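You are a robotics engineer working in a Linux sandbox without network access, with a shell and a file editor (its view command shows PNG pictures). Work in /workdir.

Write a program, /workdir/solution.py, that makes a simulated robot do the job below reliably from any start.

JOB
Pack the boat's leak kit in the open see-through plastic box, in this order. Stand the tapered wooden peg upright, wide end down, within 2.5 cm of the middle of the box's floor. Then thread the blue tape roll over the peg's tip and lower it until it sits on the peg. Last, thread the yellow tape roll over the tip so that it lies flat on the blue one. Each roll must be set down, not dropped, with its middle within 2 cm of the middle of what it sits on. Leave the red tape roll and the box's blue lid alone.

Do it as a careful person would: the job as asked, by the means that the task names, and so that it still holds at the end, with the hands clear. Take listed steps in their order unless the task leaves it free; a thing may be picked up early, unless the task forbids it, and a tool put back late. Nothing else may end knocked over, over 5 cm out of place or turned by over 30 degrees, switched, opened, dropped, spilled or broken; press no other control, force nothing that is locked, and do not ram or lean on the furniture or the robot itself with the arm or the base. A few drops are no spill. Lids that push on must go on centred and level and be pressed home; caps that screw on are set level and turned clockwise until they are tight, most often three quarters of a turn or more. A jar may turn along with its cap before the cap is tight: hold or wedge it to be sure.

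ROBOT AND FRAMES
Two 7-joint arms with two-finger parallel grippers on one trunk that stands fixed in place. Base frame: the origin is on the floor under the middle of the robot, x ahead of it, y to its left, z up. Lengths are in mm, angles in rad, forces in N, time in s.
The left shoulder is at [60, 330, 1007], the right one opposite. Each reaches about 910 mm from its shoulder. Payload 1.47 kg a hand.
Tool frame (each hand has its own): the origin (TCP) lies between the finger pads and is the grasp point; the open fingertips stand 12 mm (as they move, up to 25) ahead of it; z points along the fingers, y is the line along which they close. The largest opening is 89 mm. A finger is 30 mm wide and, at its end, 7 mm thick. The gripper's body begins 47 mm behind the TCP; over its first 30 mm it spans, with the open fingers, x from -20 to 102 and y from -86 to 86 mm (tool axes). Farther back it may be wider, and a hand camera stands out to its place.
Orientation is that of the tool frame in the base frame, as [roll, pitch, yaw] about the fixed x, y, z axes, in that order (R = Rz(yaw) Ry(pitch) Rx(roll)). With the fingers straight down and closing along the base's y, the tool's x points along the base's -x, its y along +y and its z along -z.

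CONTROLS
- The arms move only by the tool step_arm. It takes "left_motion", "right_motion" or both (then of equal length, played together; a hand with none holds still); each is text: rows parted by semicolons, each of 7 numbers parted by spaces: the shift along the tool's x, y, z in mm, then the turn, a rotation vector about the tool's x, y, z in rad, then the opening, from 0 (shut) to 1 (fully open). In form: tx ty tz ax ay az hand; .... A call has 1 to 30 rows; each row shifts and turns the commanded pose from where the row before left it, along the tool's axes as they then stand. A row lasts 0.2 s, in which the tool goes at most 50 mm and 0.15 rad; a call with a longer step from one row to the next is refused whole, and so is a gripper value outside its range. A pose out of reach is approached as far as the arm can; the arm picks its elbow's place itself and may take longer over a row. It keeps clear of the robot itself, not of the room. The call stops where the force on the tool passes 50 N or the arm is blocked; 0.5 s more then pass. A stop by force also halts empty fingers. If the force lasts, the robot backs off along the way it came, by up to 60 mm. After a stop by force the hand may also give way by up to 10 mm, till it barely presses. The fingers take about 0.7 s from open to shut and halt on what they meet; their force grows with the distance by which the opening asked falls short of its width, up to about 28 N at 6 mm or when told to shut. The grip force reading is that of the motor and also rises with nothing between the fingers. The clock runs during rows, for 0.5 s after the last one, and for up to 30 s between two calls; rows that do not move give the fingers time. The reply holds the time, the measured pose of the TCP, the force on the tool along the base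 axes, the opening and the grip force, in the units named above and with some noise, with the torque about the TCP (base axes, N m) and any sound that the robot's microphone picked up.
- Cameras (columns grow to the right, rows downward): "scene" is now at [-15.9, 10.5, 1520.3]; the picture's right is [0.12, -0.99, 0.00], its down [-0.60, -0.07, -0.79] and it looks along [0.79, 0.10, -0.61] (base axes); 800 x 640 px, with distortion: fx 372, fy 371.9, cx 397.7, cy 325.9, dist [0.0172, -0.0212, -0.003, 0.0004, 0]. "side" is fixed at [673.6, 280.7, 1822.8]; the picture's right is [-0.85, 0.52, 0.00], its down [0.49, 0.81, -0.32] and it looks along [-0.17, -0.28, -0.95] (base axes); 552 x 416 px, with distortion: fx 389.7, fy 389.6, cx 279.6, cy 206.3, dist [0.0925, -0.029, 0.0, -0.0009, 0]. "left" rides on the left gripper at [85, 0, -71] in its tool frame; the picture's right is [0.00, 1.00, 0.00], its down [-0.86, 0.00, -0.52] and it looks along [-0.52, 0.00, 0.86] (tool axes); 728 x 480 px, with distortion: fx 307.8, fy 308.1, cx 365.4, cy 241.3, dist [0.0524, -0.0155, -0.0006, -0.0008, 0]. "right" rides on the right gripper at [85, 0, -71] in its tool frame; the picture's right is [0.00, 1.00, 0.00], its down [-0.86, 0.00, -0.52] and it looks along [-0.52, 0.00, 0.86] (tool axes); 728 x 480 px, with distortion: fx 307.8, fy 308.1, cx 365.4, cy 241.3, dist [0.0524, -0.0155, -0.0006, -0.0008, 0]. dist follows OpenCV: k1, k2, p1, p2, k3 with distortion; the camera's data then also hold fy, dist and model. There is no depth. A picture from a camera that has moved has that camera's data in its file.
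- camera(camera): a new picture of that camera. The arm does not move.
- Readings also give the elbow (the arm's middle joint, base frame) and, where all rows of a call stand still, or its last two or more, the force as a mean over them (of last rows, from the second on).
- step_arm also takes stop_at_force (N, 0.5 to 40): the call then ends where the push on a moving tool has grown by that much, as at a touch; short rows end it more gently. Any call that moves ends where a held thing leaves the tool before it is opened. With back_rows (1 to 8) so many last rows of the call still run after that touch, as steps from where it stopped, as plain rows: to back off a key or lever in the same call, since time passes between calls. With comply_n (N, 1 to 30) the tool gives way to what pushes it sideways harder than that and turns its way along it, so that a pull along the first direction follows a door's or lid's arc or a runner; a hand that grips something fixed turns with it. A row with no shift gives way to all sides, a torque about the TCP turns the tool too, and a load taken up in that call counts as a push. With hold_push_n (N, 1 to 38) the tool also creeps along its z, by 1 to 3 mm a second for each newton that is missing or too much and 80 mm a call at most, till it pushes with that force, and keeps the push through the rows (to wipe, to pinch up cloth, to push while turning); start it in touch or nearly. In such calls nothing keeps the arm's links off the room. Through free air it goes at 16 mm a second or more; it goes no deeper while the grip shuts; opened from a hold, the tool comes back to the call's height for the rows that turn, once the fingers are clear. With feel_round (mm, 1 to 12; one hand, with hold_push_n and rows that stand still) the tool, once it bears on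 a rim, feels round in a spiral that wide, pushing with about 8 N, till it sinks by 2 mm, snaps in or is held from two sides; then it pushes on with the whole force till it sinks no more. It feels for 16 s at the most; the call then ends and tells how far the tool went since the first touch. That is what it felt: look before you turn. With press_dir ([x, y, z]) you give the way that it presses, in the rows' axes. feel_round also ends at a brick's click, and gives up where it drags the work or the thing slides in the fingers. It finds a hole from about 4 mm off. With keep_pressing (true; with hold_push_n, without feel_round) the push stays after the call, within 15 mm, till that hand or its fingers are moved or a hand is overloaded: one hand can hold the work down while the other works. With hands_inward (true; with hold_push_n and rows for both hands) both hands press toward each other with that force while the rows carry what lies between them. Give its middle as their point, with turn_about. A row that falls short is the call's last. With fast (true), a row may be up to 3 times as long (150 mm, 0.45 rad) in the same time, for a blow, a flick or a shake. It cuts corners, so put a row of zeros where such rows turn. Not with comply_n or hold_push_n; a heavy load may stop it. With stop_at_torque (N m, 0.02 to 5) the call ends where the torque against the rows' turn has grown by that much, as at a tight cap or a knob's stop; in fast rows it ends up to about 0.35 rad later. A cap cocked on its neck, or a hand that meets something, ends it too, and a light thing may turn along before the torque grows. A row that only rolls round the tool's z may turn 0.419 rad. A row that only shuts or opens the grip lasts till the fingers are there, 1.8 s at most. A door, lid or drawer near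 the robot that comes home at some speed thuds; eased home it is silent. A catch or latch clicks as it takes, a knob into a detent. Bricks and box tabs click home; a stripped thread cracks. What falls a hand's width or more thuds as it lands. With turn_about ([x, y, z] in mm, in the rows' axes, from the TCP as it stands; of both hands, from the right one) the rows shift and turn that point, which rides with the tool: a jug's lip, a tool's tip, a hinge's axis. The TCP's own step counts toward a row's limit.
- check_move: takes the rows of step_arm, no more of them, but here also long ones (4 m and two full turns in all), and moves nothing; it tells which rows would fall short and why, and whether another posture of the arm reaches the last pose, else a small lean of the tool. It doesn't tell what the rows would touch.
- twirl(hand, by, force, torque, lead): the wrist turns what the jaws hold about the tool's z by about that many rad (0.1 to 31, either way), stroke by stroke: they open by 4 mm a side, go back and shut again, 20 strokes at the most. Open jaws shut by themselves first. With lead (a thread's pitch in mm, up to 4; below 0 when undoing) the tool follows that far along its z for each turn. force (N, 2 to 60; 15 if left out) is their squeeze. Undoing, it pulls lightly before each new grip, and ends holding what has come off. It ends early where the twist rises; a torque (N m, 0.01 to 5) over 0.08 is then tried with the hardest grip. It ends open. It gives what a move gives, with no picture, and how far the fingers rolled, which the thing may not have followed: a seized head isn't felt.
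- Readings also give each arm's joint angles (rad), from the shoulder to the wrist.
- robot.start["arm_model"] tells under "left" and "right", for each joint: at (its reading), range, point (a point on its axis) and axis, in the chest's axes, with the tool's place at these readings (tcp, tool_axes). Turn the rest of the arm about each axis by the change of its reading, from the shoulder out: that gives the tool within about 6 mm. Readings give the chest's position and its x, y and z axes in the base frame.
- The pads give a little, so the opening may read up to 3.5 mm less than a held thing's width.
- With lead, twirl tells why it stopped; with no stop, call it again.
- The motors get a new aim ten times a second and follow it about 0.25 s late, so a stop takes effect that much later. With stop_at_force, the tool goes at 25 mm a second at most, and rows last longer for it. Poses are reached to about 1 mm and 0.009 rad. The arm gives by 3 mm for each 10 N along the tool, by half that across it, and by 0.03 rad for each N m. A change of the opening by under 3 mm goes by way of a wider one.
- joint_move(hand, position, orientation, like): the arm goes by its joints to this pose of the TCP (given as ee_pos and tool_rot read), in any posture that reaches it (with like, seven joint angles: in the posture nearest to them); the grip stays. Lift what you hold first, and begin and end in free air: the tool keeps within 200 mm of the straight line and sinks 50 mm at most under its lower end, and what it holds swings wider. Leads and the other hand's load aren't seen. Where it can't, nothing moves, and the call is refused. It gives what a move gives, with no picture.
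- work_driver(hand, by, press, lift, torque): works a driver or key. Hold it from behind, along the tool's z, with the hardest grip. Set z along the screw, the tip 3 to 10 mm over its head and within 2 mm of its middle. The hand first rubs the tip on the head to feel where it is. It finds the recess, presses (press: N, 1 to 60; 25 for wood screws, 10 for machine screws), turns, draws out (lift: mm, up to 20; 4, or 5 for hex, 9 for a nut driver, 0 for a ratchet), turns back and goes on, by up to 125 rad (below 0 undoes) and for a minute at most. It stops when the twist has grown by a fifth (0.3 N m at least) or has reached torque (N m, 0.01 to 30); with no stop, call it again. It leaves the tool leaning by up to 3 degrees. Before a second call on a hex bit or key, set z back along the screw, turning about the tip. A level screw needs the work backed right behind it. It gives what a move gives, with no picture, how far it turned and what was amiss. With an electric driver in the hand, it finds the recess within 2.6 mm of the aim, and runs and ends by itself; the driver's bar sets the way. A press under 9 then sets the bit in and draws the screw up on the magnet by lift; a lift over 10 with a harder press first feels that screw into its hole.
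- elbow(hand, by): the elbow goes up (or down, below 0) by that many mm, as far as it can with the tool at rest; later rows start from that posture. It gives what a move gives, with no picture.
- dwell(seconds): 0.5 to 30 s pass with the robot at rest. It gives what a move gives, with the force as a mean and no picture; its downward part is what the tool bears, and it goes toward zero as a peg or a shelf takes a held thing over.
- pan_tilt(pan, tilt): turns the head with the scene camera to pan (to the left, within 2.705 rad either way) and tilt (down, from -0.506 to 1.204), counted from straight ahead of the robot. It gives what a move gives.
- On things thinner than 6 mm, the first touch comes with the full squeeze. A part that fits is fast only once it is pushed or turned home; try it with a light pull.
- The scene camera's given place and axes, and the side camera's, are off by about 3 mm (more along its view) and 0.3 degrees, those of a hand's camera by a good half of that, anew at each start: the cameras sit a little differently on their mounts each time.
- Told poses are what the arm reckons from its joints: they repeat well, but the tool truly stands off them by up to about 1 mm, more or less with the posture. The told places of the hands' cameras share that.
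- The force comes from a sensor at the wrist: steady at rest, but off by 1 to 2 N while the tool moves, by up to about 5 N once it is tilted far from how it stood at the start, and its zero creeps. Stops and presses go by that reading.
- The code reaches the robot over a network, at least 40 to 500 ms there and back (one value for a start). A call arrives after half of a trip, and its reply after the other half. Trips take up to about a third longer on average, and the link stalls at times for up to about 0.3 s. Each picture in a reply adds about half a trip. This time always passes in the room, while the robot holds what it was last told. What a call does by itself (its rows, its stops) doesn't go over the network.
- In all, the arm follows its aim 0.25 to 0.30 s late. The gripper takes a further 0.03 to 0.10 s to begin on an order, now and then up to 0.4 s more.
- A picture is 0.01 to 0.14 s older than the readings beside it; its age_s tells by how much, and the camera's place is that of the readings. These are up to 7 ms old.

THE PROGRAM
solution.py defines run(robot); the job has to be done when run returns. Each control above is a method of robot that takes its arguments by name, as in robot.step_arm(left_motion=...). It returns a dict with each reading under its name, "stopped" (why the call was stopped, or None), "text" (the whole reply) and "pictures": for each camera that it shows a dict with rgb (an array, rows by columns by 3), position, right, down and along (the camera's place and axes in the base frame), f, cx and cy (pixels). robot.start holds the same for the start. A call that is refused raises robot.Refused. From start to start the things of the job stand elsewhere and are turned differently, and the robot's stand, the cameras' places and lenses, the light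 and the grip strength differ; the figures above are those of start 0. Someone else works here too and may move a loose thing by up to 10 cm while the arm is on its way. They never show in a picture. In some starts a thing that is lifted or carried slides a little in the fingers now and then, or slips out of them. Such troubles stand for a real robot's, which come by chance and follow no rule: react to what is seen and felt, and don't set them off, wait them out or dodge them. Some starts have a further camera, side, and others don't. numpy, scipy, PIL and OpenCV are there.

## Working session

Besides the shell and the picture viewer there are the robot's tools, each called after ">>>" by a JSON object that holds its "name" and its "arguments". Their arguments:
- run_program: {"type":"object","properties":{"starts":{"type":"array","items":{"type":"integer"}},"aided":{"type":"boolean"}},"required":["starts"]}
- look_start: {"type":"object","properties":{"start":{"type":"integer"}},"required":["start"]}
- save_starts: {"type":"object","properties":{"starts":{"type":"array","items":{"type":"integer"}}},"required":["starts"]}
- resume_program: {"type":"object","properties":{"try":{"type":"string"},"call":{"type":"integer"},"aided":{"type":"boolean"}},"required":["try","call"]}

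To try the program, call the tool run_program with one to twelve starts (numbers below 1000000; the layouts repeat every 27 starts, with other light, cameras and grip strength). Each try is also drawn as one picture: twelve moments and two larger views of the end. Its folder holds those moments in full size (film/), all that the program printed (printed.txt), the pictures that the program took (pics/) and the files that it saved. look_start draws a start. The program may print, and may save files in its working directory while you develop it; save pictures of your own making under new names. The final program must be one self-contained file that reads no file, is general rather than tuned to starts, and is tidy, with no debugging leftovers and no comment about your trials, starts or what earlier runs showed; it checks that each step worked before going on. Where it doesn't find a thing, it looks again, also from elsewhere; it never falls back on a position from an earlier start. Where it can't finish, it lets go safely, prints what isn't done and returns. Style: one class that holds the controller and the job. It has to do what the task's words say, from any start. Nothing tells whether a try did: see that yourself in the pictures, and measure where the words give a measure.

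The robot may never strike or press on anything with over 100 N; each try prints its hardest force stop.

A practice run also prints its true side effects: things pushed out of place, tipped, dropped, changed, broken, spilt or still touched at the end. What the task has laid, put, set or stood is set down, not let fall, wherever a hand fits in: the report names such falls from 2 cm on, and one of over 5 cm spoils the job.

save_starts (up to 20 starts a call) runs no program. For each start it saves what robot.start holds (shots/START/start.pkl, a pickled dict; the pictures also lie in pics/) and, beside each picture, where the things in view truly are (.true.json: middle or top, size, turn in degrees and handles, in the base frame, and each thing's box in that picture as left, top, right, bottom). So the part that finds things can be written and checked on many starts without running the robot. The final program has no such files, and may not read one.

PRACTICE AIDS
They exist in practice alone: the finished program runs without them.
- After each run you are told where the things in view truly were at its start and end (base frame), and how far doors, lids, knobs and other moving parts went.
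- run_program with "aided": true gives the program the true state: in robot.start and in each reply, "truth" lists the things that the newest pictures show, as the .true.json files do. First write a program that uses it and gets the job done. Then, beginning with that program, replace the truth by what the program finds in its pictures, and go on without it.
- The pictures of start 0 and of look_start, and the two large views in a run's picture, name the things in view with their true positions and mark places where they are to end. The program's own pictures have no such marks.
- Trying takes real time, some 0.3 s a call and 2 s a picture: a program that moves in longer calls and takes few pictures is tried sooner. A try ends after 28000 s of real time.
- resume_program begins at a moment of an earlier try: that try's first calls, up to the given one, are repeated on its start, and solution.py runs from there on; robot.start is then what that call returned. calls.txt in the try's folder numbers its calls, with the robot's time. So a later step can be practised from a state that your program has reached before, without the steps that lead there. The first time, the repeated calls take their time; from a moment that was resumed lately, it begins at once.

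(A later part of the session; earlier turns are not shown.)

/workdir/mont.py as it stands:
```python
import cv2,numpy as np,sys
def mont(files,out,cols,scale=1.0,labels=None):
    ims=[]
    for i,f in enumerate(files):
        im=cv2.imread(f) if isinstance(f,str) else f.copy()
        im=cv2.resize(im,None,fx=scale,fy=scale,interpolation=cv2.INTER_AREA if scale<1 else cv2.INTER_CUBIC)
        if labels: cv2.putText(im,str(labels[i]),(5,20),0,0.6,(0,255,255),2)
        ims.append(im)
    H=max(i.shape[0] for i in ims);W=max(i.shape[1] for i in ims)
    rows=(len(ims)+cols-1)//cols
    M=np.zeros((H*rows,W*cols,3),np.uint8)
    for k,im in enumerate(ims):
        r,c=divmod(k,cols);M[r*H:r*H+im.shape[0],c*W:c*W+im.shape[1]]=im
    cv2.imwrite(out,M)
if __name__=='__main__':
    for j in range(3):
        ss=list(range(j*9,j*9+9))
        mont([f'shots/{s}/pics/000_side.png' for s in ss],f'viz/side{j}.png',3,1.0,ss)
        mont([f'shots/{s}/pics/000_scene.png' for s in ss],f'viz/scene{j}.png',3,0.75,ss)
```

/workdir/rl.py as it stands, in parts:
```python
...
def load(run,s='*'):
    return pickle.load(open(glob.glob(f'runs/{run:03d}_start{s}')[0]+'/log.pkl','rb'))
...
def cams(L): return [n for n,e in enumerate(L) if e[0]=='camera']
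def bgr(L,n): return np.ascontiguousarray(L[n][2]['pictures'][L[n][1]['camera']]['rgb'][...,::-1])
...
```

```bash
cd /workdir && sed -n 420,800p main.py
```

```text
        self.parks = {}
        self.opening = {hand: 89.0 for hand in HANDS}
        self.load = {hand: None for hand in HANDS}
        self.things = {}
        self.packed = []

    # ------------------------------------------------------------ readings

    def joints(self, hand):
        return np.array(self.state[hand + "_joint angles"])

    def as_pose(self, hand, place, axes):
        """The heading is wound as the wrist winds it: within half a turn of the arm's direction."""
        reach = place - self.arms[hand].points[0]
        ahead = np.arctan2(reach[..., 1], reach[..., 0])
        angles = (ahead + wrap(np.arctan2(axes[..., 1, 0], axes[..., 0, 0]) - ahead),
                  np.arcsin(np.clip(axes[..., 2, 0], -1, 1)), np.arctan2(-axes[..., 2, 1], -axes[..., 2, 2]))
        return np.concatenate([place, np.stack(angles, -1)], -1)

    def pose(self, hand):
        axes = Rotation.from_euler("xyz", self.state[hand + "_tool_rot"]).as_matrix()
        return self.as_pose(hand, (self.state[hand + "_ee_pos"] - self.origin) @ self.axes, self.axes.T @ axes)

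    def held(self, hand):
        """Where the thing in this hand is now."""
        pose, load = self.pose(hand), self.load[hand]
        axes = turn(pose[3:])
        return thing_at(load.name, pose[:3] + axes @ load.centre, axes @ load.axis)

    def hold(self, hand, thing):
        pose = self.pose(hand)
        axes = turn(pose[3:])
        self.load[hand] = thing_at(thing.name, (thing.centre - pose[:3]) @ axes, thing.axis @ axes)

    def own_balls(self, hand):
        pose = self.pose(hand)
        links = follow(self.arms[hand], self.joints(hand), pose[None, None])[0][0, 0]
        return np.r_[carried(np.concatenate(hand_balls(self.state[hand + "_opening"])), pose), links]

    def read_arms(self):
        chest = np.array(self.robot.start["chest position"])
        axes = np.array(self.robot.start["chest axes"]) @ self.axes
        shift = (chest - self.origin) @ self.axes
        for hand in HANDS:
            model = {key: np.array(value) for key, value in self.robot.start["arm_model"][hand].items()}
            points, hinges = model["point"] @ axes + shift, unit(model["axis"] @ axes)
            limits = model["range"] + (0.08, -0.08)
            limits[3] = 0.55, 2.95    # the elbow neither straight nor folded on the shoulder
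            limits[5, 0] = -1.2       # the hand clear of the forearm
            self.arms[hand] = Record(
                at=model["at"], limits=limits, points=points, hinges=hinges,
                skews=np.cross(np.eye(3), hinges[:, None]), sense=np.sign(hinges[4] @ (points[4] - points[3])),
                tcp=model["tcp"] @ axes + shift, axes=(model["tool_axes"] @ axes).T)

    # ------------------------------------------------------------ seeing

    def as_view(self, picture):
        axes = np.array([picture["right"], picture["down"], picture["along"]]) @ self.axes
        return Record(rgb=picture["rgb"], position=(picture["position"] - self.origin) @ self.axes, axes=axes.T,
                      focal=np.array([picture["f"], picture.get("fy", picture["f"])]),
                      middle=np.array([picture["cx"], picture["cy"]]),
                      dist=np.array(picture.get("dist", np.zeros(5)), float))

    def move_frame(self, stand):
        self.axes = self.axes @ Rotation.from_euler("z", -stand[2]).as_matrix()
        self.origin = self.origin - self.axes[:, :2] @ stand[:2]
        self.read_arms()

    def match_kitchen(self, pictures):
        """Fit the unit's edges to the pictures, and take on its frame if they are there."""
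        views = [self.as_view(picture) for picture in pictures]
        stands = grid(np.arange(-850, -300, 30), np.arange(-200, 1200, 35), np.radians(np.arange(-72, 73, 4)))
        stands = stands[np.argsort(-edge_contrast(views, EDGES, stands, 12))[:8]]
        around = grid(*[(-1, 0, 1)] * 3) * (1, 1, 0.002)
        for step, reach in np.repeat([(12, 8), (8, 6), (4, 4), (2, 3), (1, 3), (0.5, 3)], 4, 0):
            stands = np.unique((stands[:, None] + around * step).reshape(-1, 3).round(4), axis=0)
            scores = edge_contrast(views, EDGES, stands, reach)
            stands = stands[np.argsort(-scores)[:8]]
        if scores.max() < 0.12:
            return False
        self.move_frame(stands[0])
        return True

    def match_corner(self, picture):
        stands = grid(np.arange(-12, 12.5, 0.5), np.arange(-12, 12.5, 0.5), [0])
        scores = edge_contrast([self.as_view(picture)], CORNER_EDGES, stands, 1.5)
        if scores.max() > 0.2:
            self.move_frame(stands[scores.argmax()])

    def find_kitchen(self):
        cameras = ("scene",) + HANDS
        if self.match_kitchen([self.robot.start["pictures"][camera] for camera in cameras]):
            return
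        for pan in (0.0, 0.7, -0.7):
            self.state = self.robot.pan_tilt(pan=pan, tilt=0.85)
            if self.match_kitchen([self.picture(camera) for camera in cameras]):
                return
        raise RuntimeError("the counter is not in sight")

    def picture(self, camera):
        return self.robot.camera(camera=camera)["pictures"][camera]

    def look(self, camera):
        return self.read_picture(camera, self.picture(camera))

    def read_picture(self, camera, picture):
        """A view with each thing's votes; pixels where it could be hidden or mistaken abstain."""
        view = self.as_view(picture)
        view.close = camera in HANDS
        rows, columns = view.rgb.shape[:2]
        hidden = np.zeros((rows, columns), np.uint8)
        for ball in np.concatenate([self.own_balls(hand) for hand in HANDS]):
            offset = ball[:3] - view.position
            if offset @ view.axes[:, 2] > ball[3] + 25:
                ring = ball[:3] + [level(a) * ball[3] * 1.15 for a in np.arange(12) * np.pi / 6] @ lean(unit(offset)).T
                cv2.fillConvexPoly(hidden, project(view, ring).round().astype(np.int32), 1)
        ground = on_plane(view, grid(np.arange(0.5, rows, 2), np.arange(0.5, columns, 2))[:, ::-1], 0.0)
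        beyond = (ground[:, :2].min(1) < 2).reshape(rows // 2, columns // 2).astype(np.uint8)
        beyond, hidden = cv2.resize(beyond, (columns, rows)) > 0, hidden > 0
        colours = colour_votes(view.rgb * self.gains[camera])
        view.votes, view.sums, view.turnout = {}, {}, {}
        for name, votes in colours.items():
            covered = np.maximum.reduce([colours[other] for other in (*ROUND, "box") if other != name])
            votes = np.where(cv2.dilate(covered, np.ones((5, 5))) > 0, np.maximum(votes, -0.15), votes)
            votes = np.where(hidden, 0 if name == "box" else np.maximum(votes, 0), votes)
            if name in ("box", "peg"):
                votes = np.where(beyond, np.minimum(votes, 0), votes)
            votes[[0, -1]] = 0
            view.votes[name], view.sums[name] = votes, np.cumsum(votes, 1, dtype=float)
            view.turnout[name] = np.cumsum(abs(votes), 1, dtype=float)
        return view

    def floor_at(self, point):
        box = self.things.get("box")
        return BOX_FLOOR if box and plan_distance(point, box) < 0 else 0.0

    def resting(self, name, place, heading=None):
        """A thing at rest at this place: on its foot, or, if round and given a heading, on its side."""
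        place = np.array([place[0], place[1], 0.0])
        if name in OBLONG:
            return thing_at(name, place + UP * OBLONG[name].half, level(heading))
        shape = ROUND[name]
        place[2] = self.floor_at(place)
        if heading is None:
            return thing_at(name, place + UP * shape.half)
        slope = 0.0 if shape.hole else TAPER
        return thing_at(name, place + UP * np.cos(slope) * (shape.foot + shape.top) / 2,
                        level(heading) * np.cos(slope) - UP * np.sin(slope))

    def in_plain_sight(self, view, thing):
        """Whether it is over the counter with no furniture before it, which rules out reflections."""
        line = np.linspace(view.position, thing.centre + UP * 9, 60)
        return (0 < thing.centre[0] < 600 and 0 < thing.centre[1] < 1400
                and all(block_distance(line, block).min() > -14 for block in FIXTURES))

    def detect(self, view, name):
        """The best fit of a thing to the patches of its colour, or None."""
        _, _, stats, middles = cv2.connectedComponentsWithStats((view.votes[name] > 0.3).astype(np.uint8))
        best = None
        for patch in 1 + np.argsort(-stats[1:, cv2.CC_STAT_AREA])[:25]:
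            def attempt(heading, **freedom):
                guess = self.resting(name, (0, 0), heading)
                guess = self.resting(name, on_plane(view, middles[patch], guess.centre[2])[0], heading)
                if not (self.in_plain_sight(view, guess) and 0.15 < size / max(overlap(view, guess)[1], 40) < 3):
                    return []
                found = fit(view, guess, spin=heading is not None, **freedom)
                found.match *= min(1.0, found.area / size)
                return [found] if self.in_plain_sight(view, found) else []

            size = stats[patch, cv2.CC_STAT_AREA]
            if name in OBLONG:
                fits = [found for k in range(3) for found in attempt(np.pi / 2 + k * np.pi / 3)]
            else:
                fits = attempt(None)
                if not fits or fits[0].match < 0.8:
                    odd = [found for k in range(3 if ROUND[name].hole else 6) for found in attempt(k * np.pi / 3)]
                    for found in odd:
                        found.match -= 0.08
                    fits += odd
            for found in fits:
                if found.match > (best.match if best else 0.2):
                    best = found
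        return best

    def notice(self, view, names=(*OBLONG, *ROUND)):
        """Bring the places of the loose things up to date; gives the names of those that were seen."""
        busy = self.packed + [load.name for load in self.load.values() if load]
        seen = []
        for name in [name for name in names if name not in busy]:
            found = self.detect(view, name)
            if name in self.things:
                found = self.recognise(view, rate(view, self.things[name]), found)
            if found:
                self.things[name] = found
                seen.append(name)
        return seen

    def recognise(self, view, known, found):
        """Where a known thing is now, or None if this view can't tell."""
        again = fit(view, known, spin=known.axis[2] < 0.5, trust=0.002)
        if found is None or found.match < again.match + 0.05:
            found = again
        if found.purity < 0.65 or found.match < (0.28 if view.close else 0.55):
            return None
        moved = np.linalg.norm(found.centre - known.centre)
        if moved < 18:
            return found if view.close else known
        gone = self.in_plain_sight(view, known) and known.shown > 0.25 and known.purity < found.purity - 0.15
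        return found if gone or (found.match > 0.65 and moved < 130) else None

    def peer(self, hand, x, y, heading):
        """Bring a hand's camera to look down on the counter from about there; tells whether it could."""
        for tilt in (0.9, 0.65, 0.4):
            try:
                self.travel(hand, np.array([x, y, 210, heading, tilt, 0.0]))
                return True
            except RuntimeError:
                continue
        return False

    def get_bearings(self):
        """Find the kitchen and the things from afar, then measure the tight corner from close by."""
        self.find_kitchen()
        self.choose_parks()
        self.survey([])
        if self.peer("right", -90, 110, 0.1):
            picture = self.picture("right")
            self.match_corner(picture)
            self.notice(self.read_picture("right", picture))

    def survey(self, wanted):
        """Look over the counter with the head, and from elsewhere for what that doesn't show."""
        def missing():
            return [name for name in wanted if name not in self.things]

        for hand in HANDS:
            self.park(hand)
        toward = self.origin + self.axes @ (120, 380, 0) - self.robot.start["pictures"]["scene"]["position"]
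        self.state = self.robot.pan_tilt(pan=float(np.arctan2(toward[1], toward[0])),
                                         tilt=float(np.arctan2(-toward[2], np.hypot(*toward[:2]))))
        self.notice(self.look("scene"))
        if missing() and "side" in self.robot.start["pictures"]:
            self.notice(self.look("side"))
        for x, y, heading in ((-20, 100, 0.0), (-40, 330, 0.0), (60, 580, -0.3), (60, 850, 0.0)):
            for hand in HANDS if y > 400 else HANDS[::-1]:
                if missing() and self.peer(hand, x, y, heading):
                    self.notice(self.look(hand))
                    self.park(hand)
                    break
        if missing():
            raise LookupError("not found: " + ", ".join(missing()))

    def see_load(self, hand, view):
        """Measure how the held thing sits in the fingers now."""
        name = self.load[hand].name
        found = fit(view, self.held(hand), rise=True, trust=0.03 if name == "peg" else 0.002)
        tipped = fit(view, found, rise=True, tip=True, trust=0.01)
        found = tipped if tipped.match > found.match + 0.08 else found
        if found.match > 0.4:
            self.hold(hand, found)
        elif name != "peg":
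            raise RuntimeError(f"the {name} roll can't be made out in the fingers")

    def see_stack(self, view):
        """Measure where the packed things stand, by the topmost; tells whether that was seen."""
        top = self.things[self.packed[-1]]
        places = [top.centre, np.append(self.things["box"].centre[:2], top.centre[2])]
        found = max((fit(view, thing_at(top.name, place)) for place in places), key=lambda thing: thing.match)
        if found.match < 0.45:
            return False
        for name in self.packed:
            self.things[name].centre[:2] = found.centre[:2]
        return True

    # ------------------------------------------------------------ planning

    def gaps(self, hand, poses, links, opening, skip=(), load=None):
        """The least distance from hand, load and arm to anything else, at each pose."""
        fingers, rest = hand_balls(opening)
        tool = np.concatenate([fingers, rest] + ([thing_balls(load)] if load else []))
        balls = np.concatenate([carried(tool, poses), links], -2).astype(np.float32)
        points, radii = balls[..., :3], balls[..., 3]
        gap = block_distance(points, COUNTER) - radii
        gap[..., :len(fingers)] *= 10     # fingertips may work close above the counter
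        for block in FIXTURES:
            gap = np.minimum(gap, block_distance(points, block) - radii)
        for name, thing in self.things.items():
            if name not in skip:
                gap = np.minimum(gap, thing_distance(points, thing) - radii)
        other = self.own_balls(HANDS[hand == "left"])
        mast = np.array([(-60, 0, height) - self.origin for height in range(800, 1600, 100)]) @ self.axes
        other = np.r_[other[other[:, 3] > 20], other[:24:6] + (0, 0, 0, 25), np.insert(mast, 3, 70, 1)]
        bulky = balls[..., (radii.reshape(-1, radii.shape[-1])[0] > 20) | (np.arange(radii.shape[-1]) % 12 == 0), :]
        apart = np.linalg.norm(bulky[..., None, :3] - other[:, :3].astype(np.float32), axis=-1)
        return np.minimum(gap.min(-1), (apart - other[:, 3] - bulky[..., 3:]).min((-1, -2)) - 20)

    def route_costs(self, hand, corners, count=16):
        poses = spread(corners, count)
        links, strain = follow(self.arms[hand], self.joints(hand), poses)
        load = self.load[hand]
        gap = self.gaps(hand, poses, links, self.opening[hand] or self.state[hand + "_opening"], load=load)
        stride = np.linalg.norm(np.diff(poses, axis=1, prepend=corners[:, :1]) * (1, 1, 1, 120, 120, 120), axis=-1)
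        rate = 1 + 3 * tightness(gap) + strain
        if load:    # a load stays over the counter and no higher than it has to be
            rate += np.clip(55 - poses[..., 0], 0, 80) / 10 + poses[..., 2] / 100
        least = np.minimum(LEAST_GAP, np.cumsum(stride, 1) / 2 - 6)
        worst = np.maximum(least - gap, 0).max(1)
        return (rate * stride).sum(1) / 300 + np.where(worst > 0, NO_WAY + 20 * worst, 0) + strain.max(1)

    def route(self, hand, goal):
        """Corners of a clear way to the goal, by a random search that starts from detours up and back."""
        start = self.pose(hand)
        straight = np.linspace(start, goal, 5)
        if self.route_costs(hand, straight[None])[0] < 1.5:
            return [goal]
        routes = [straight]
        for lane, height in grid((400, 55, -40, -150), (0, 70, 140, 220)):
            for early in (0.0, 0.25):
                corners = start + np.array([0, early, 0.5, 1 - early, 1])[:, None] * (goal - start)
                corners[1:4, 0] = np.minimum(corners[1:4, 0], lane)
                corners[1:4, 2] = np.maximum(corners[1:4, 2], height)
                routes.append(corners)
        routes = np.array(routes)
        costs = self.route_costs(hand, routes)
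        for round_, scatter in enumerate((40, 25, 12, 90, 60, 40, 25, 12)):
            if round_ == 3 and costs.min() < NO_WAY:
                break
            tried = np.repeat(routes[np.argsort(costs)[:3]], 12, 0)
            tried[:, 1:4] += (self.random.normal(size=(36, 3, 6)) * (self.random.random((36, 3, 6)) < 0.5)
                              * scatter * np.array([1, 1, 1, 0.008, 0.004 * (self.load[hand] is None), 0]))
            routes, costs = np.r_[routes, tried], np.r_[costs, self.route_costs(hand, tried)]
        routes = routes[np.argsort(costs)[:6]]
        costs = self.route_costs(hand, routes, 50)
        if costs.min() >= NO_WAY:
            raise RuntimeError(f"the {hand} arm has no clear way")
        return routes[costs.argmin(), 1:]

    def holds(self, hand, thing, rise, hover, load=None):
        """For each of TILTS, the cost and pose of the best hold on a thing at that place.

        The hand has to be free to go up by rise and back by hover. With a load, only its tilt counts.
        """
        shape = ROUND[thing.name]
        tilts = np.array([np.arctan2(load.axis[0], -load.axis[2])]) if load else TILTS
        in_hand = turn(np.outer(tilts, (0, 1, 0)))
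        if load:
            in_hand = lean(in_hand[0] @ load.axis).T @ in_hand
        spins = np.arctan2(thing.axis[1], thing.axis[0]) + np.radians(np.arange(0, 360, 10))
        spins = Rotation.from_euler("z", spins[:, None]).as_matrix()
        senses = (1, -1) if shape.hole and thing.axis[2] < 0.5 else (1,)
        axes = np.concatenate([lean(sense * thing.axis) @ spins for sense in senses]) @ in_hand[:, None]
        if load:
            places = thing.centre - axes @ load.centre
        else:
            tip = fingertip(shape.width)
            places = thing.centre + thing.axis * shape.grip - axes[..., 2] * (tip - 14)
            lowest = places[..., 2] + axes[..., 2, 2] * tip - abs(axes[..., 2, :2]) @ (15, shape.opening / 2 + 7)
            places[..., 2] += np.maximum(rims(thing)[..., 2].min() + 2.5 - lowest, 0)
        poses = self.as_pose(hand, places, axes)
        usable = (axes[..., 2, 2] < -0.15) & (abs(axes[..., 2, 1]) < 0.3)
        costs = np.full(usable.shape, 2 * NO_WAY)
        if usable.any():
            ends = poses[usable]
            above, behind = shifted(ends, UP * rise), shifted(ends, -hover * axes[usable][..., 2])
            there = spread(np.stack([np.broadcast_to(self.pose(hand), ends.shape), behind, behind], 1), 12)[:, :14]
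            near = spread(np.stack([behind, behind, ends, above], 1), 3)[:, 2:]
            links, strain = follow(self.arms[hand], self.joints(hand), np.concatenate([there, near], 1))
            skip = [thing.name] + (self.packed if hover == 0 else [])
            gap = self.gaps(hand, near, links[:, 14:], shape.opening, skip).min(1)
            askew = abs(ends[:, 3] - np.arctan2(*(thing.centre - self.arms[hand].points[0])[1::-1]))
            costs[usable] = (tightness(gap) + NO_WAY * (gap < LEAST_GAP) + strain[:, 14:].max(1)
                             + 0.3 * askew ** 2 + 30 * ends[:, 5] ** 2)
        costs += np.minimum(((tilts[:, None] - BEST_TILT) / 0.45) ** 2, 3)
        return costs.min(1), poses[np.arange(len(tilts)), costs.argmin(1)]

    def goal(self, name):
        """Where a thing belongs, and how far above that it clears the box's rim and the peg's tip."""
        if name == "peg":
            goal = self.resting(name, self.things["box"].centre)
        elif name == "blue":
            goal = thing_at(name, self.things["peg"].centre + UP * (SEAT + ROLL.half - PEG.half))
```

```bash
cd /workdir && sed -n 800,1200p main.py; cat devtail.py; cat ed.py; cat rl.py; cat t_log.py
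```

```text
            goal = thing_at(name, self.things["peg"].centre + UP * (SEAT + ROLL.half - PEG.half))
        else:
            goal = thing_at(name, self.things["blue"].centre + UP * 2 * ROLL.half)
        return goal, BOX_FLOOR + 2 * PEG.half + 16 + ROUND[name].half - goal.centre[2]

    def stopovers(self, name, headings):
        """Free places on the counter where a thing can be put down for a better hold."""
        others = [thing for thing in self.things.values() if thing.name != name]
        spots = grid((60, 85), np.arange(260, 660, 20), (10,))
        spots = np.r_[spots, grid((150, 200), (520, 560, 600), (10,))]
        room = np.minimum.reduce([thing_distance(spots, thing) for thing in others]
                                 + [plan_distance(spots, self.things["box"])]
                                 + [block_distance(spots + UP * 45, block) for block in FIXTURES])
        chosen = []
        for k in np.argsort(-room):
            if room[k] > 42 and all(np.linalg.norm(spots[k] - spot) > 65 for spot in chosen):
                chosen.append(spots[k])
        return [self.resting(name, spot, heading) for spot in chosen[:5] for heading in headings]

    def plan(self, name):
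        """The hand, its grasp and the stopover (None to go straight to the box) for a thing's next move."""
        def options(thing, rise=LIFT, hover=HOVER):
            costs, poses = zip(*(self.holds(hand, thing, rise, hover) for hand in HANDS))
            return np.array(costs), np.array(poses)

        def via(stopover, onward):
            costs = options(stopover)[0]
            return stopover, costs + min((costs + later).min() for _, later in onward) + 4

        thing = self.things[name]
        costs, grasps = options(thing)
        ways = [(None, options(*self.goal(name), 0)[0])]
        if (costs + ways[0][1]).min() > 5:
            ways += [via(stopover, ways) for stopover in self.stopovers(name, [None])]
        if thing.axis[2] < 0.5 and min((costs + later).min() for _, later in ways) >= NO_WAY:
            ways += [via(stopover, ways) for stopover in self.stopovers(name, (np.pi / 2, np.pi, -np.pi / 2))]
        stopover, later = min(ways, key=lambda way: (costs + way[1]).min())
        side, tilt = np.unravel_index((costs + later).argmin(), costs.shape)
        if (costs + later).min() >= NO_WAY:
            raise RuntimeError(f"no hand has room to take the {name} to the box")
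        return Record(hand=HANDS[side], grasp=grasps[side, tilt], later=later[side], stopover=stopover)

    # ------------------------------------------------------------ moving

    def play(self, hand, poses, **options):
        """Send the poses as rows; gives why the robot stopped, or None."""
        for first in range(0, len(poses), 30):
            chain = np.r_[[self.pose(hand)], poses[first:first + 30]]
            axes = turn(chain[:, 3:])
            shifts = np.einsum("nij,ni->nj", axes[:-1], np.diff(chain[:, :3], axis=0))
            turns = Rotation.from_matrix(axes[:-1].transpose(0, 2, 1) @ axes[1:]).as_rotvec()
            rows = np.c_[shifts, turns, np.full(len(shifts), self.opening[hand] / 89)]
            text = "; ".join(" ".join(f"{value:.4f}" for value in row) for row in rows)
            try:
                self.state = self.robot.step_arm(**{hand + "_motion": text}, **options)
            except self.robot.Refused as refusal:
                raise RuntimeError(f"a move was refused: {refusal}") from refusal
            self.check_load(hand)
            if self.state["stopped"]:
                return self.state["stopped"]
        return None

    def check_load(self, hand):
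        load = self.load[hand]
        if load and self.state["stopped"]:
            self.state = dict(self.robot.dwell(seconds=0.5), stopped=self.state["stopped"])
        if load and self.state[hand + "_opening"] < 1.4 * ROUND[load.name].top:
            self.load[hand] = None
            raise RuntimeError(f"the {load.name} slipped out of the fingers")

    def move(self, hand, corners, pace=30.0):
        """Go through the corners in free air, slowing at each."""
        poses, here = [], self.pose(hand)
        for corner in corners:
            leg = corner - here
            rows = max(np.linalg.norm(leg[:3]) / pace, abs(leg[3:]).sum() / 0.11)
            shares = np.ones(int(np.ceil(rows)) + 1)
            shares[[0, -1]] = 0.5
            poses += list(here + leg * (np.cumsum(shares) / shares.sum())[:, None])
            here = corner
        stopped = self.play(hand, poses)
        if stopped or np.linalg.norm(self.pose(hand)[:3] - here[:3]) > 8:
            raise RuntimeError(f"the {hand} arm did not get there ({stopped})")

    def travel(self, hand, goal):
        self.move(hand, self.route(hand, goal), 28.0 if self.load[hand] else 40.0)

    def feel(self, hand, goal, pace, force=TOUCH):
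        """Go straight toward a pose; tells whether a touch ended the move."""
        here = self.pose(hand)
        rows = max(np.linalg.norm(goal[:3] - here[:3]) / pace, abs(goal[3:] - here[3:]).sum() / 0.05, 1)
        return bool(self.play(hand, np.linspace(here, goal, int(np.ceil(rows)) + 1)[1:], stop_at_force=force))

    def set_fingers(self, hand, opening):
        self.opening[hand] = opening
        self.play(hand, [self.pose(hand)] * 3)

    def choose_parks(self):
        """Resting poses, camera forward, clear of the room and of the head's view of the counter."""
        head = (self.robot.start["pictures"]["scene"]["position"] - self.origin) @ self.axes
        lines = np.linspace(head, grid((0, 250), np.arange(0, 701, 100), (0,)), 25).reshape(-1, 3)
        for hand, outward in zip(HANDS, (1, -1)):
            arm = self.arms[hand]
            headings = outward * np.radians(np.arange(-20, 111, 10))
            poses = np.array([[*arm.points[0] + 320 * level(h) + 130 * UP, h, 0, 0] for h in headings])
            paths = spread(np.stack([np.broadcast_to(self.pose(hand), poses.shape), poses], 1), 40)
            links, strain = follow(arm, self.joints(hand), paths)
            balls = np.concatenate([carried(hand_balls(89)[1], poses), links[:, -1]], 1)
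            view = (np.linalg.norm(balls[:, :, None, :3] - lines, axis=-1) - balls[..., 3:]).min((1, 2))
            room = self.gaps(hand, poses, links[:, -1], 89)
            costs = 5 * tightness(room - 35) + np.maximum(15 - view, 0) / 10 + strain[:, -1] + outward * headings
            self.parks[hand] = poses[costs.argmin()]

    def park(self, hand):
        if abs(self.pose(hand) - self.parks[hand]) @ (1, 1, 1, 100, 100, 100) > 20:
            self.travel(hand, self.parks[hand])

    # ------------------------------------------------------------ the job

    def reach_for(self, name):
        """Bring a hand to hover before a thing, following it if it has moved; gives the plan."""
        plan = self.plan(name)
        for _ in range(6):
            hand, before = plan.hand, self.things[name]
            self.park(HANDS[hand == "left"])
            self.opening[hand] = ROUND[name].opening
            self.travel(hand, shifted(plan.grasp, -HOVER * turn(plan.grasp[3:])[:, 2]))
            if name not in self.notice(self.look(hand)):
                del self.things[name]
                raise RuntimeError(f"the {name} is no longer where it was")
            thing = self.things[name]
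            costs, grasps = self.holds(hand, thing, LIFT, HOVER)
            costs += plan.later + abs(grasps[:, 3:] - plan.grasp[3:]).sum(1)
            if costs.min() >= NO_WAY or np.linalg.norm(thing.centre - before.centre) > 25:
                plan = self.plan(name)
                continue
            plan.grasp = grasps[costs.argmin()]
            hover = shifted(plan.grasp, -HOVER * turn(plan.grasp[3:])[:, 2])
            if abs(hover - self.pose(hand)) @ (1, 1, 1, 100, 100, 100) < 15:
                return plan
        raise RuntimeError(f"the {name} does not stay put")

    def pick(self, hand, name, grasp):
        shape, back = ROUND[name], -turn(grasp[3:])[:, 2]
        if self.feel(hand, shifted(grasp, 50 * back), 5.0, 6.0) or self.feel(hand, grasp, 4.0, 6.0):
            self.move(hand, [shifted(grasp, HOVER * back)], 15.0)
            raise RuntimeError(f"the fingers met something on the way to the {name}")
        thing = fit(self.look(hand), self.things[name], trust=0.005)
        if thing.match < 0.4 or np.linalg.norm(thing.centre - self.things[name].centre) > 6:
            self.move(hand, [shifted(grasp, HOVER * back)], 15.0)
            raise RuntimeError(f"the {name} is not between the fingers")
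        self.set_fingers(hand, 0.0)
        if abs(self.state[hand + "_opening"] - shape.width) > 9:
            self.set_fingers(hand, shape.opening)
            self.move(hand, [shifted(grasp, HOVER * back)], 15.0)
            raise RuntimeError(f"the fingers missed the {name}")
        self.hold(hand, thing)
        del self.things[name]
        self.move(hand, [shifted(grasp, UP * LIFT)], 10.0)

    def placing(self, hand, place, rise):
        costs, poses = self.holds(hand, place, rise, 0, self.load[hand])
        if costs[0] >= NO_WAY:
            raise RuntimeError(f"the hand has no room to set the {place.name} down")
        return poses[0]

    def aimed(self, hand, place, pose):
        """The pose nearest to this one that has the load, as it sits now, at that place."""
        load, axes = self.load[hand], turn(pose[3:])
        axes = Rotation.align_vectors(place.axis, axes @ load.axis)[0].as_matrix() @ axes
        return self.as_pose(hand, place.centre - axes @ load.centre, axes)

    def lower(self, hand, pose):
        """Lower the load till it bears; gives how far above the pose that was."""
        if not self.feel(hand, shifted(pose, UP * 7), 2.5):
            if not self.feel(hand, shifted(pose, -UP * 12), 0.8):
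                raise RuntimeError(f"nothing took the {self.load[hand].name} over")
        return self.pose(hand)[2] - pose[2]

    def let_go(self, hand, rise):
        thing = self.things[self.load[hand].name] = self.held(hand)
        self.load[hand] = None
        self.set_fingers(hand, ROUND[thing.name].opening)
        self.move(hand, [shifted(self.pose(hand), UP * rise)], 12.0)

    def put_aside(self, hand, place):
        self.see_load(hand, self.look(hand))
        pose = self.placing(hand, place, LIFT)
        self.travel(hand, shifted(pose, UP * (LIFT + 8)))
        self.see_load(hand, self.look(hand))
        pose = self.aimed(hand, place, pose)
        self.move(hand, [shifted(pose, UP * LIFT)], 10.0)
        self.lower(hand, pose)
        self.let_go(hand, 4.0)
        self.move(hand, [shifted(pose, -HOVER * turn(pose[3:])[:, 2])], 15.0)

    def line_up(self, hand, name):
        """Bring the load over its place in the box; gives the pose that sets it down and the way to it."""
        self.notice(self.look("scene"), ["box"])
        for _ in range(4):
            place, rise = self.goal(name)
            pose = self.placing(hand, place, rise)
            aside = -level(pose[3]) * np.clip(62 - 110 * (BEST_TILT - pose[4]), 0, 75) if self.packed else np.zeros(3)
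            self.travel(hand, shifted(pose, aside + UP * (rise + 5)))
            view = self.look(hand)
            self.see_load(hand, view)
            if "box" not in self.notice(view, ["box"]):
                raise RuntimeError("the box is no longer where it was")
            if self.packed and not self.see_stack(view):
                raise RuntimeError(f"the {self.packed[-1]} is no longer where it was")
            if np.linalg.norm(self.goal(name)[0].centre - place.centre) < 20:
                break
        place, rise = self.goal(name)
        pose = self.placing(hand, place, rise)
        self.travel(hand, shifted(pose, UP * rise))
        for _ in range(4):
            view = self.look(hand)
            self.see_load(hand, view)
            box = fit(view, self.things["box"], trust=0.002)
            if box.match < 0.2 or np.linalg.norm(box.centre - self.things["box"].centre) > 8:
                raise RuntimeError("the box has moved")
            pose = self.aimed(hand, place, pose)
            if abs(pose - self.pose(hand)) @ (1, 1, 0, 0, 20, 20) < 3:
                break
            self.move(hand, [shifted(pose, UP * rise)], 10.0)
        return pose, rise

    def put_in_box(self, hand, name):
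        pose, rise = self.line_up(hand, name)
        self.feel(hand, shifted(pose, UP * (rise - 6)), 3.0)
        high = self.lower(hand, pose)
        if high > (25 if name == "peg" else 14):
            self.move(hand, [shifted(self.pose(hand), UP * (rise - high))], 10.0)
            raise RuntimeError(f"the {name} caught {high:.0f} mm above its place")
        self.let_go(hand, rise - high)
        self.inspect(name, self.look(hand))

    def inspect(self, name, view):
        """Count a thing as packed if this view shows it in its place."""
        self.notice(view, ["box"])
        place = self.goal(name)[0]
        found = fit(view, place) if name == "peg" else fit(view, place, rise=True, tip=True, trust=0.003)
        offset = found.centre - place.centre
        if found.match < 0.6 or np.hypot(*offset[:2]) > 15 or abs(offset[2]) > 10 or found.axis[2] < 0.97:
            del self.things[name]
            raise RuntimeError(f"the {name} is not seen in its place")
        self.things[name] = found
        self.packed.append(name)

    def take_step(self):
        name = ORDER[len(self.packed)]
        if name not in self.things or "box" not in self.things:
            self.survey(["box", name])
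        plan = self.reach_for(name)
        self.pick(plan.hand, name, plan.grasp)
        if plan.stopover:
            self.put_aside(plan.hand, plan.stopover)
            self.park(plan.hand)
        else:
            self.put_in_box(plan.hand, name)

    def empty_hands(self):
        """Put down on the counter whatever a hand still holds."""
        for hand in HANDS:
            for place in self.stopovers(self.load[hand].name, [None]) if self.load[hand] else []:
                if self.holds(hand, place, LIFT, HOVER, self.load[hand])[0][0] < NO_WAY:
                    self.put_aside(hand, place)
                    self.park(hand)
                    break

    def run(self):
        try:
            self.get_bearings()
            for _ in range(16):
                try:
                    self.empty_hands()
                    self.take_step()
                except RuntimeError as trouble:
                    print("Trying again:", trouble)
                if len(self.packed) == len(ORDER):
                    break
            self.empty_hands()
            for hand in HANDS:
                self.park(hand)
        except (RuntimeError, LookupError) as trouble:
            print("Stopping:", trouble)
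        for name in ORDER[len(self.packed):]:
            print("Not done:", STEPS[name])


def run(robot):
    Packer(robot).run()


# ======================= development wrapper (logging only)
import pickle, time, traceback
np.set_printoptions(precision=2, suppress=True, linewidth=220)
import builtins
TRACE = []
def print(*a):
    line = " ".join(map(str, a)); TRACE.append(line)
    if line.startswith(("Trying", "Stopping", "Not done", "Traceback")) and line not in TRACE[:-1]: builtins.print(line[:1500 if line.startswith("Trace") else 120])
class Proxy:
    def __init__(s, robot):
        s.r = robot; s.start = robot.start; s.Refused = robot.Refused; s.log = [("start", {}, robot.start)]; s.p = None
    def __getattr__(s, name):
        def call(**k):
            rep = getattr(s.r, name)(**k); s.log.append((name, k, rep)); n = len(s.log) - 1
            if name == "camera":
                print(f"  #{n} camera {k['camera']}")
                s.log[-1][1]["memory"] = pickle.dumps((s.p.state if s.p.state is not s.start else None, s.p.origin, s.p.axes, s.p.opening, s.p.load, s.p.things, s.p.packed))
            elif name == "step_arm":
                h = [x for x in k if x.endswith("_motion")][0].split("_")[0]; old = s.p.state; s.p.state = rep
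                po = s.p.pose(h); s.p.state = old
                print(f"  #{n} t{rep['t']:.0f} {h[0]} {k[h+'_motion'].count(';')+1}r {po[:3].round(1)} {np.degrees(po[3:]).round()} F{rep[h+'_ft_force']} op{rep[h+'_opening']} g{rep[h+'_grip_force']} {k.get('stop_at_force') or ''} {(rep['stopped'] or '')[:70]} {rep.get('sound') or rep.get('sounds') or ''}")
            return rep
        return call
def show(x):
    if isinstance(x, Record) and hasattr(x, "centre"): return f"<{x.name} {x.centre.round(1)} {x.axis.round(2)} m{getattr(x,'match',0):.2f} p{getattr(x,'purity',0):.2f}>"
    if isinstance(x, Record) and hasattr(x, "grasp"): return f"<plan {x.hand} {x.grasp} {show(x.stopover)}>"
    if isinstance(x, Record) or len(str(x)) > 300 or "..." in str(x): return "<>"
    return str(x).replace("\n", "")
def traced(name):
    f = getattr(Packer, name)
    def g(s, *a, **k):
        t = time.process_time(); r = f(s, *a, **k)
        extra = show(s.held(a[0])) + show(s.load[a[0]]) if name == "hold" else f"{s.origin} {s.axes[1,0]:.4f}" if name[:5] == "match" else show(s.things[s.packed[-1]]) if name in ("see_stack", "inspect") and s.packed else ""
        print(f"{name}({', '.join(show(x) for x in a)}) -> {show(r)} {extra} [{time.process_time()-t:.1f}s]"); return r
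    setattr(Packer, name, g)
for n in ("match_kitchen", "match_corner", "detect", "hold", "see_stack", "plan", "route", "lower", "inspect", "placing"):
    if hasattr(Packer, n): traced(n)
def run(robot):
    r = Proxy(robot); r.p = p = Packer(r)
    try: p.run()
    except Exception: traceback.print_exc(); print(traceback.format_exc())
    print("frame", p.origin, p.axes[:, 0])
    open("trace.txt", "w").write("\n".join(TRACE))
    pickle.dump(r.log, open("log.pkl", "wb"))
def edit(pairs,f='main.py'):
    s=open(f).read()
    for a,b in pairs:
        if isinstance(a,tuple):
            assert s.count(a[0])==1,a; i=s.index(a[0]); j=s.index(a[1],i); s=s[:i]+b+s[j:]
        else:
            assert s.count(a)==1,(s.count(a),a); s=s.replace(a,b)
    open(f,'w').write(s)
    open('solution.py','w').write(open('main.py').read()+open('devtail.py').read())
import pickle,glob,numpy as np,cv2,main as M
from mont import mont
np.set_printoptions(precision=2,suppress=True,linewidth=200)
def load(run,s='*'):
    return pickle.load(open(glob.glob(f'runs/{run:03d}_start{s}')[0]+'/log.pkl','rb'))
def restore(L,n):
    p=M.Packer(M.Record(start=L[0][2]));st,p.origin,p.axes,p.opening,p.load,p.things,p.packed=pickle.loads(L[n][1]['memory'])
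    if st:p.state=st
    p.read_arms();c=L[n][1]['camera'];return p,p.read_picture(c,L[n][2]['pictures'][c])
def cams(L): return [n for n,e in enumerate(L) if e[0]=='camera']
def bgr(L,n): return np.ascontiguousarray(L[n][2]['pictures'][L[n][1]['camera']]['rgb'][...,::-1])
def draw(im,v,t,col=(0,255,0)):
    for r in M.project(v,M.rims(t)): cv2.polylines(im,[(np.clip(r,-3000,3000)*8).astype(np.int32)],True,col,1,cv2.LINE_AA,3)
def vim(v,name): return cv2.cvtColor(((v.votes[name]+1)*127).astype(np.uint8),cv2.COLOR_GRAY2BGR)
def show(x): return f"<{x.name} {x.centre.round(1)} {x.axis.round(2)} m{getattr(x,'match',0):.2f}>" if x else 'None'
if __name__=='__main__':
    import sys
    L=load(int(sys.argv[1]),sys.argv[2]);ns=list(map(int,sys.argv[3:])) or cams(L)
    k=len(ns);mont([bgr(L,n) for n in ns],'viz/a.png',2 if k<=6 else 3 if k<=12 else 5,1 if k<=6 else .75 if k<=12 else .5,ns)
from data import *
import sys
for d,n,L,p,v,T in frames(sys.argv[1] if len(sys.argv)>1 else 'runs/*',7):
    before=dict(p.things);seen=p.notice(v);out=''
    for k in seen:
        t=p.things[k]
        if k in T:
            e=np.linalg.norm(t.centre[:2]-T[k].centre[:2])
            if e>(5 if v.close else 13) or (k in M.ROUND and t.axis[2]<.9):out+=f' {k} err {e:.0f} m{t.match:.2f} p{t.purity:.2f} z{t.axis[2]:.0f};'
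        else:out+=f' {k} not in truth {show(t)};'
    for k in T:
        if k not in seen and k in before and k not in p.packed and k!='lid':
            r=M.rate(v,T[k])
            if r.shown>.6:out+=f' {k} unseen s{r.shown:.2f} p{r.purity:.2f};'
    if p.packed and v.close and any(p.load.values()):
        if M.plan_distance(p.pose(L[n][1]['camera'])[:3],T['box'])<30 if 'box' in T else 0:
            ok=p.see_stack(v);out+=f' stack {ok} {(p.things[p.packed[-1]].centre-T[p.packed[-1]].centre).round(1)}'
    if out:print(d,n,L[n][1]['camera'],out)
```

```bash
cd /workdir && cat data.py; ls runs; cat runs/008_start18/trace.txt | head -40 | cut -c1-220; python - <<'E'
from rl import *
ims=[]
for s in (18,21):
    L=load(8,s)
    for n in cams(L)[:2]:
        ims.append(bgr(L,n))
mont(ims,'viz/a.png',2,1,list(range(4)))
E
```

```text
from rl import *
from truthk import *
def true_things(rep,s,p,prev):
    """true things in the program's frame; rolls are told apart by continuity"""
    out={}
    for t in rep.get('truth',[]):
        if 'centre' not in t:continue
        c=(np.array(t['centre'])-p.origin)@p.axes
        if t['name']=='softwood bung':n='peg'
        elif t['name']=='food box':n='box'
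        elif t['name']=='lid':n='lid'
        elif t['name'].startswith('insul'):
            n=[k for k in('blue','yellow','red') if k not in out];red=np.linalg.norm(c-(65,598,9))<15
            rolls=[u for u in rep['truth'] if u['name'].startswith('insul') and np.linalg.norm((np.array(u['centre'])-p.origin)@p.axes-(65,598,9))>=15]
            if red:n='red'
            elif len(rolls)==2:n=n[0]
            else:
                held=[l.name for l in p.load.values() if l and l.name!='peg'];n=held[0] if held else min(('blue','yellow'),key=lambda k:np.linalg.norm(prev[k]-c))
        else:continue
        out[n]=M.thing_at(n,c+(0,0,.5*(n=='peg')),M.level(np.radians(t['yaw']))@p.axes if n in M.OBLONG else M.UP);out[n].tilt=t['tilt'];prev[n]=c
    return out
def frames(pattern='runs/*',first=5):
    for d in sorted(glob.glob(pattern)):
        if int(d[5:8])<first or not glob.glob(d+'/log.pkl'):continue
        s=int(d.split('start')[1]);L=pickle.load(open(d+'/log.pkl','rb'));prev=layout(s)
        for n in cams(L)[:32]:
            if 'truth' not in L[n][2]:continue
            p,v=restore(L,n);yield d[5:],n,L,p,v,true_things(L[n][2],s,p,prev)
def mask(v,t):
    m=np.zeros(v.rgb.shape[:2],np.uint8);r=M.rims(t)
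    if ((r-v.position)@v.axes[:,2]).min()<10:return m
    r=np.clip(M.project(v,r),-3000,3000).astype(np.float32);cv2.fillConvexPoly(m,cv2.convexHull(r[:2].reshape(-1,2)).round().astype(np.int32),1)
    if len(r)>2:cv2.fillConvexPoly(m,r[3].round().astype(np.int32),2)
    return m
if __name__=='__main__':
    rng=np.random.default_rng(0);D=[]
    for d,n,L,p,v,T in frames():
        im=cv2.GaussianBlur(v.rgb.astype(np.float32),(0,0),.9);ms={k:mask(v,t) for k,t in T.items()};hid=v.votes['box']==0
        anym=cv2.dilate(np.max([m for m in ms.values()]+[hid.astype(np.uint8)],0),np.ones((13,13)))>0
        ys,xs=np.nonzero(~anym);k=rng.choice(len(ys),6000);px=np.c_[xs[k],ys[k]];g=M.on_plane(v,px,0)
        ok=(g[:,0]>5)&(g[:,0]<420)&(g[:,1]>5)&(g[:,1]<900);line=np.linspace(v.position,g,40);ok&=np.min([M.block_distance(line,B).min(0) for B in M.FIXTURES],0)>0
        D.append((d,n,v.close,'bg',im[px[ok,1],px[ok,0]],g[ok]))
        for k,m in ms.items():
            m=(m==1)&~(hid&(k!="box"))
            for o in ms:
                if o!=k and o!='box':m&=ms[o]==0
            m=cv2.erode(m.astype(np.uint8),np.ones((7,7)))>0
            if m.sum()>20:D.append((d,n,v.close,k,im[m][rng.choice(m.sum(),300)],None))
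    pickle.dump(D,open('pix.pkl','wb'))
003_start0
004_start27
005_start7
006_start7
007_start7
008_start0
008_start10
008_start15
008_start18
008_start21
008_start8cat: runs/008_start18/trace.txt: No such file or directory
```

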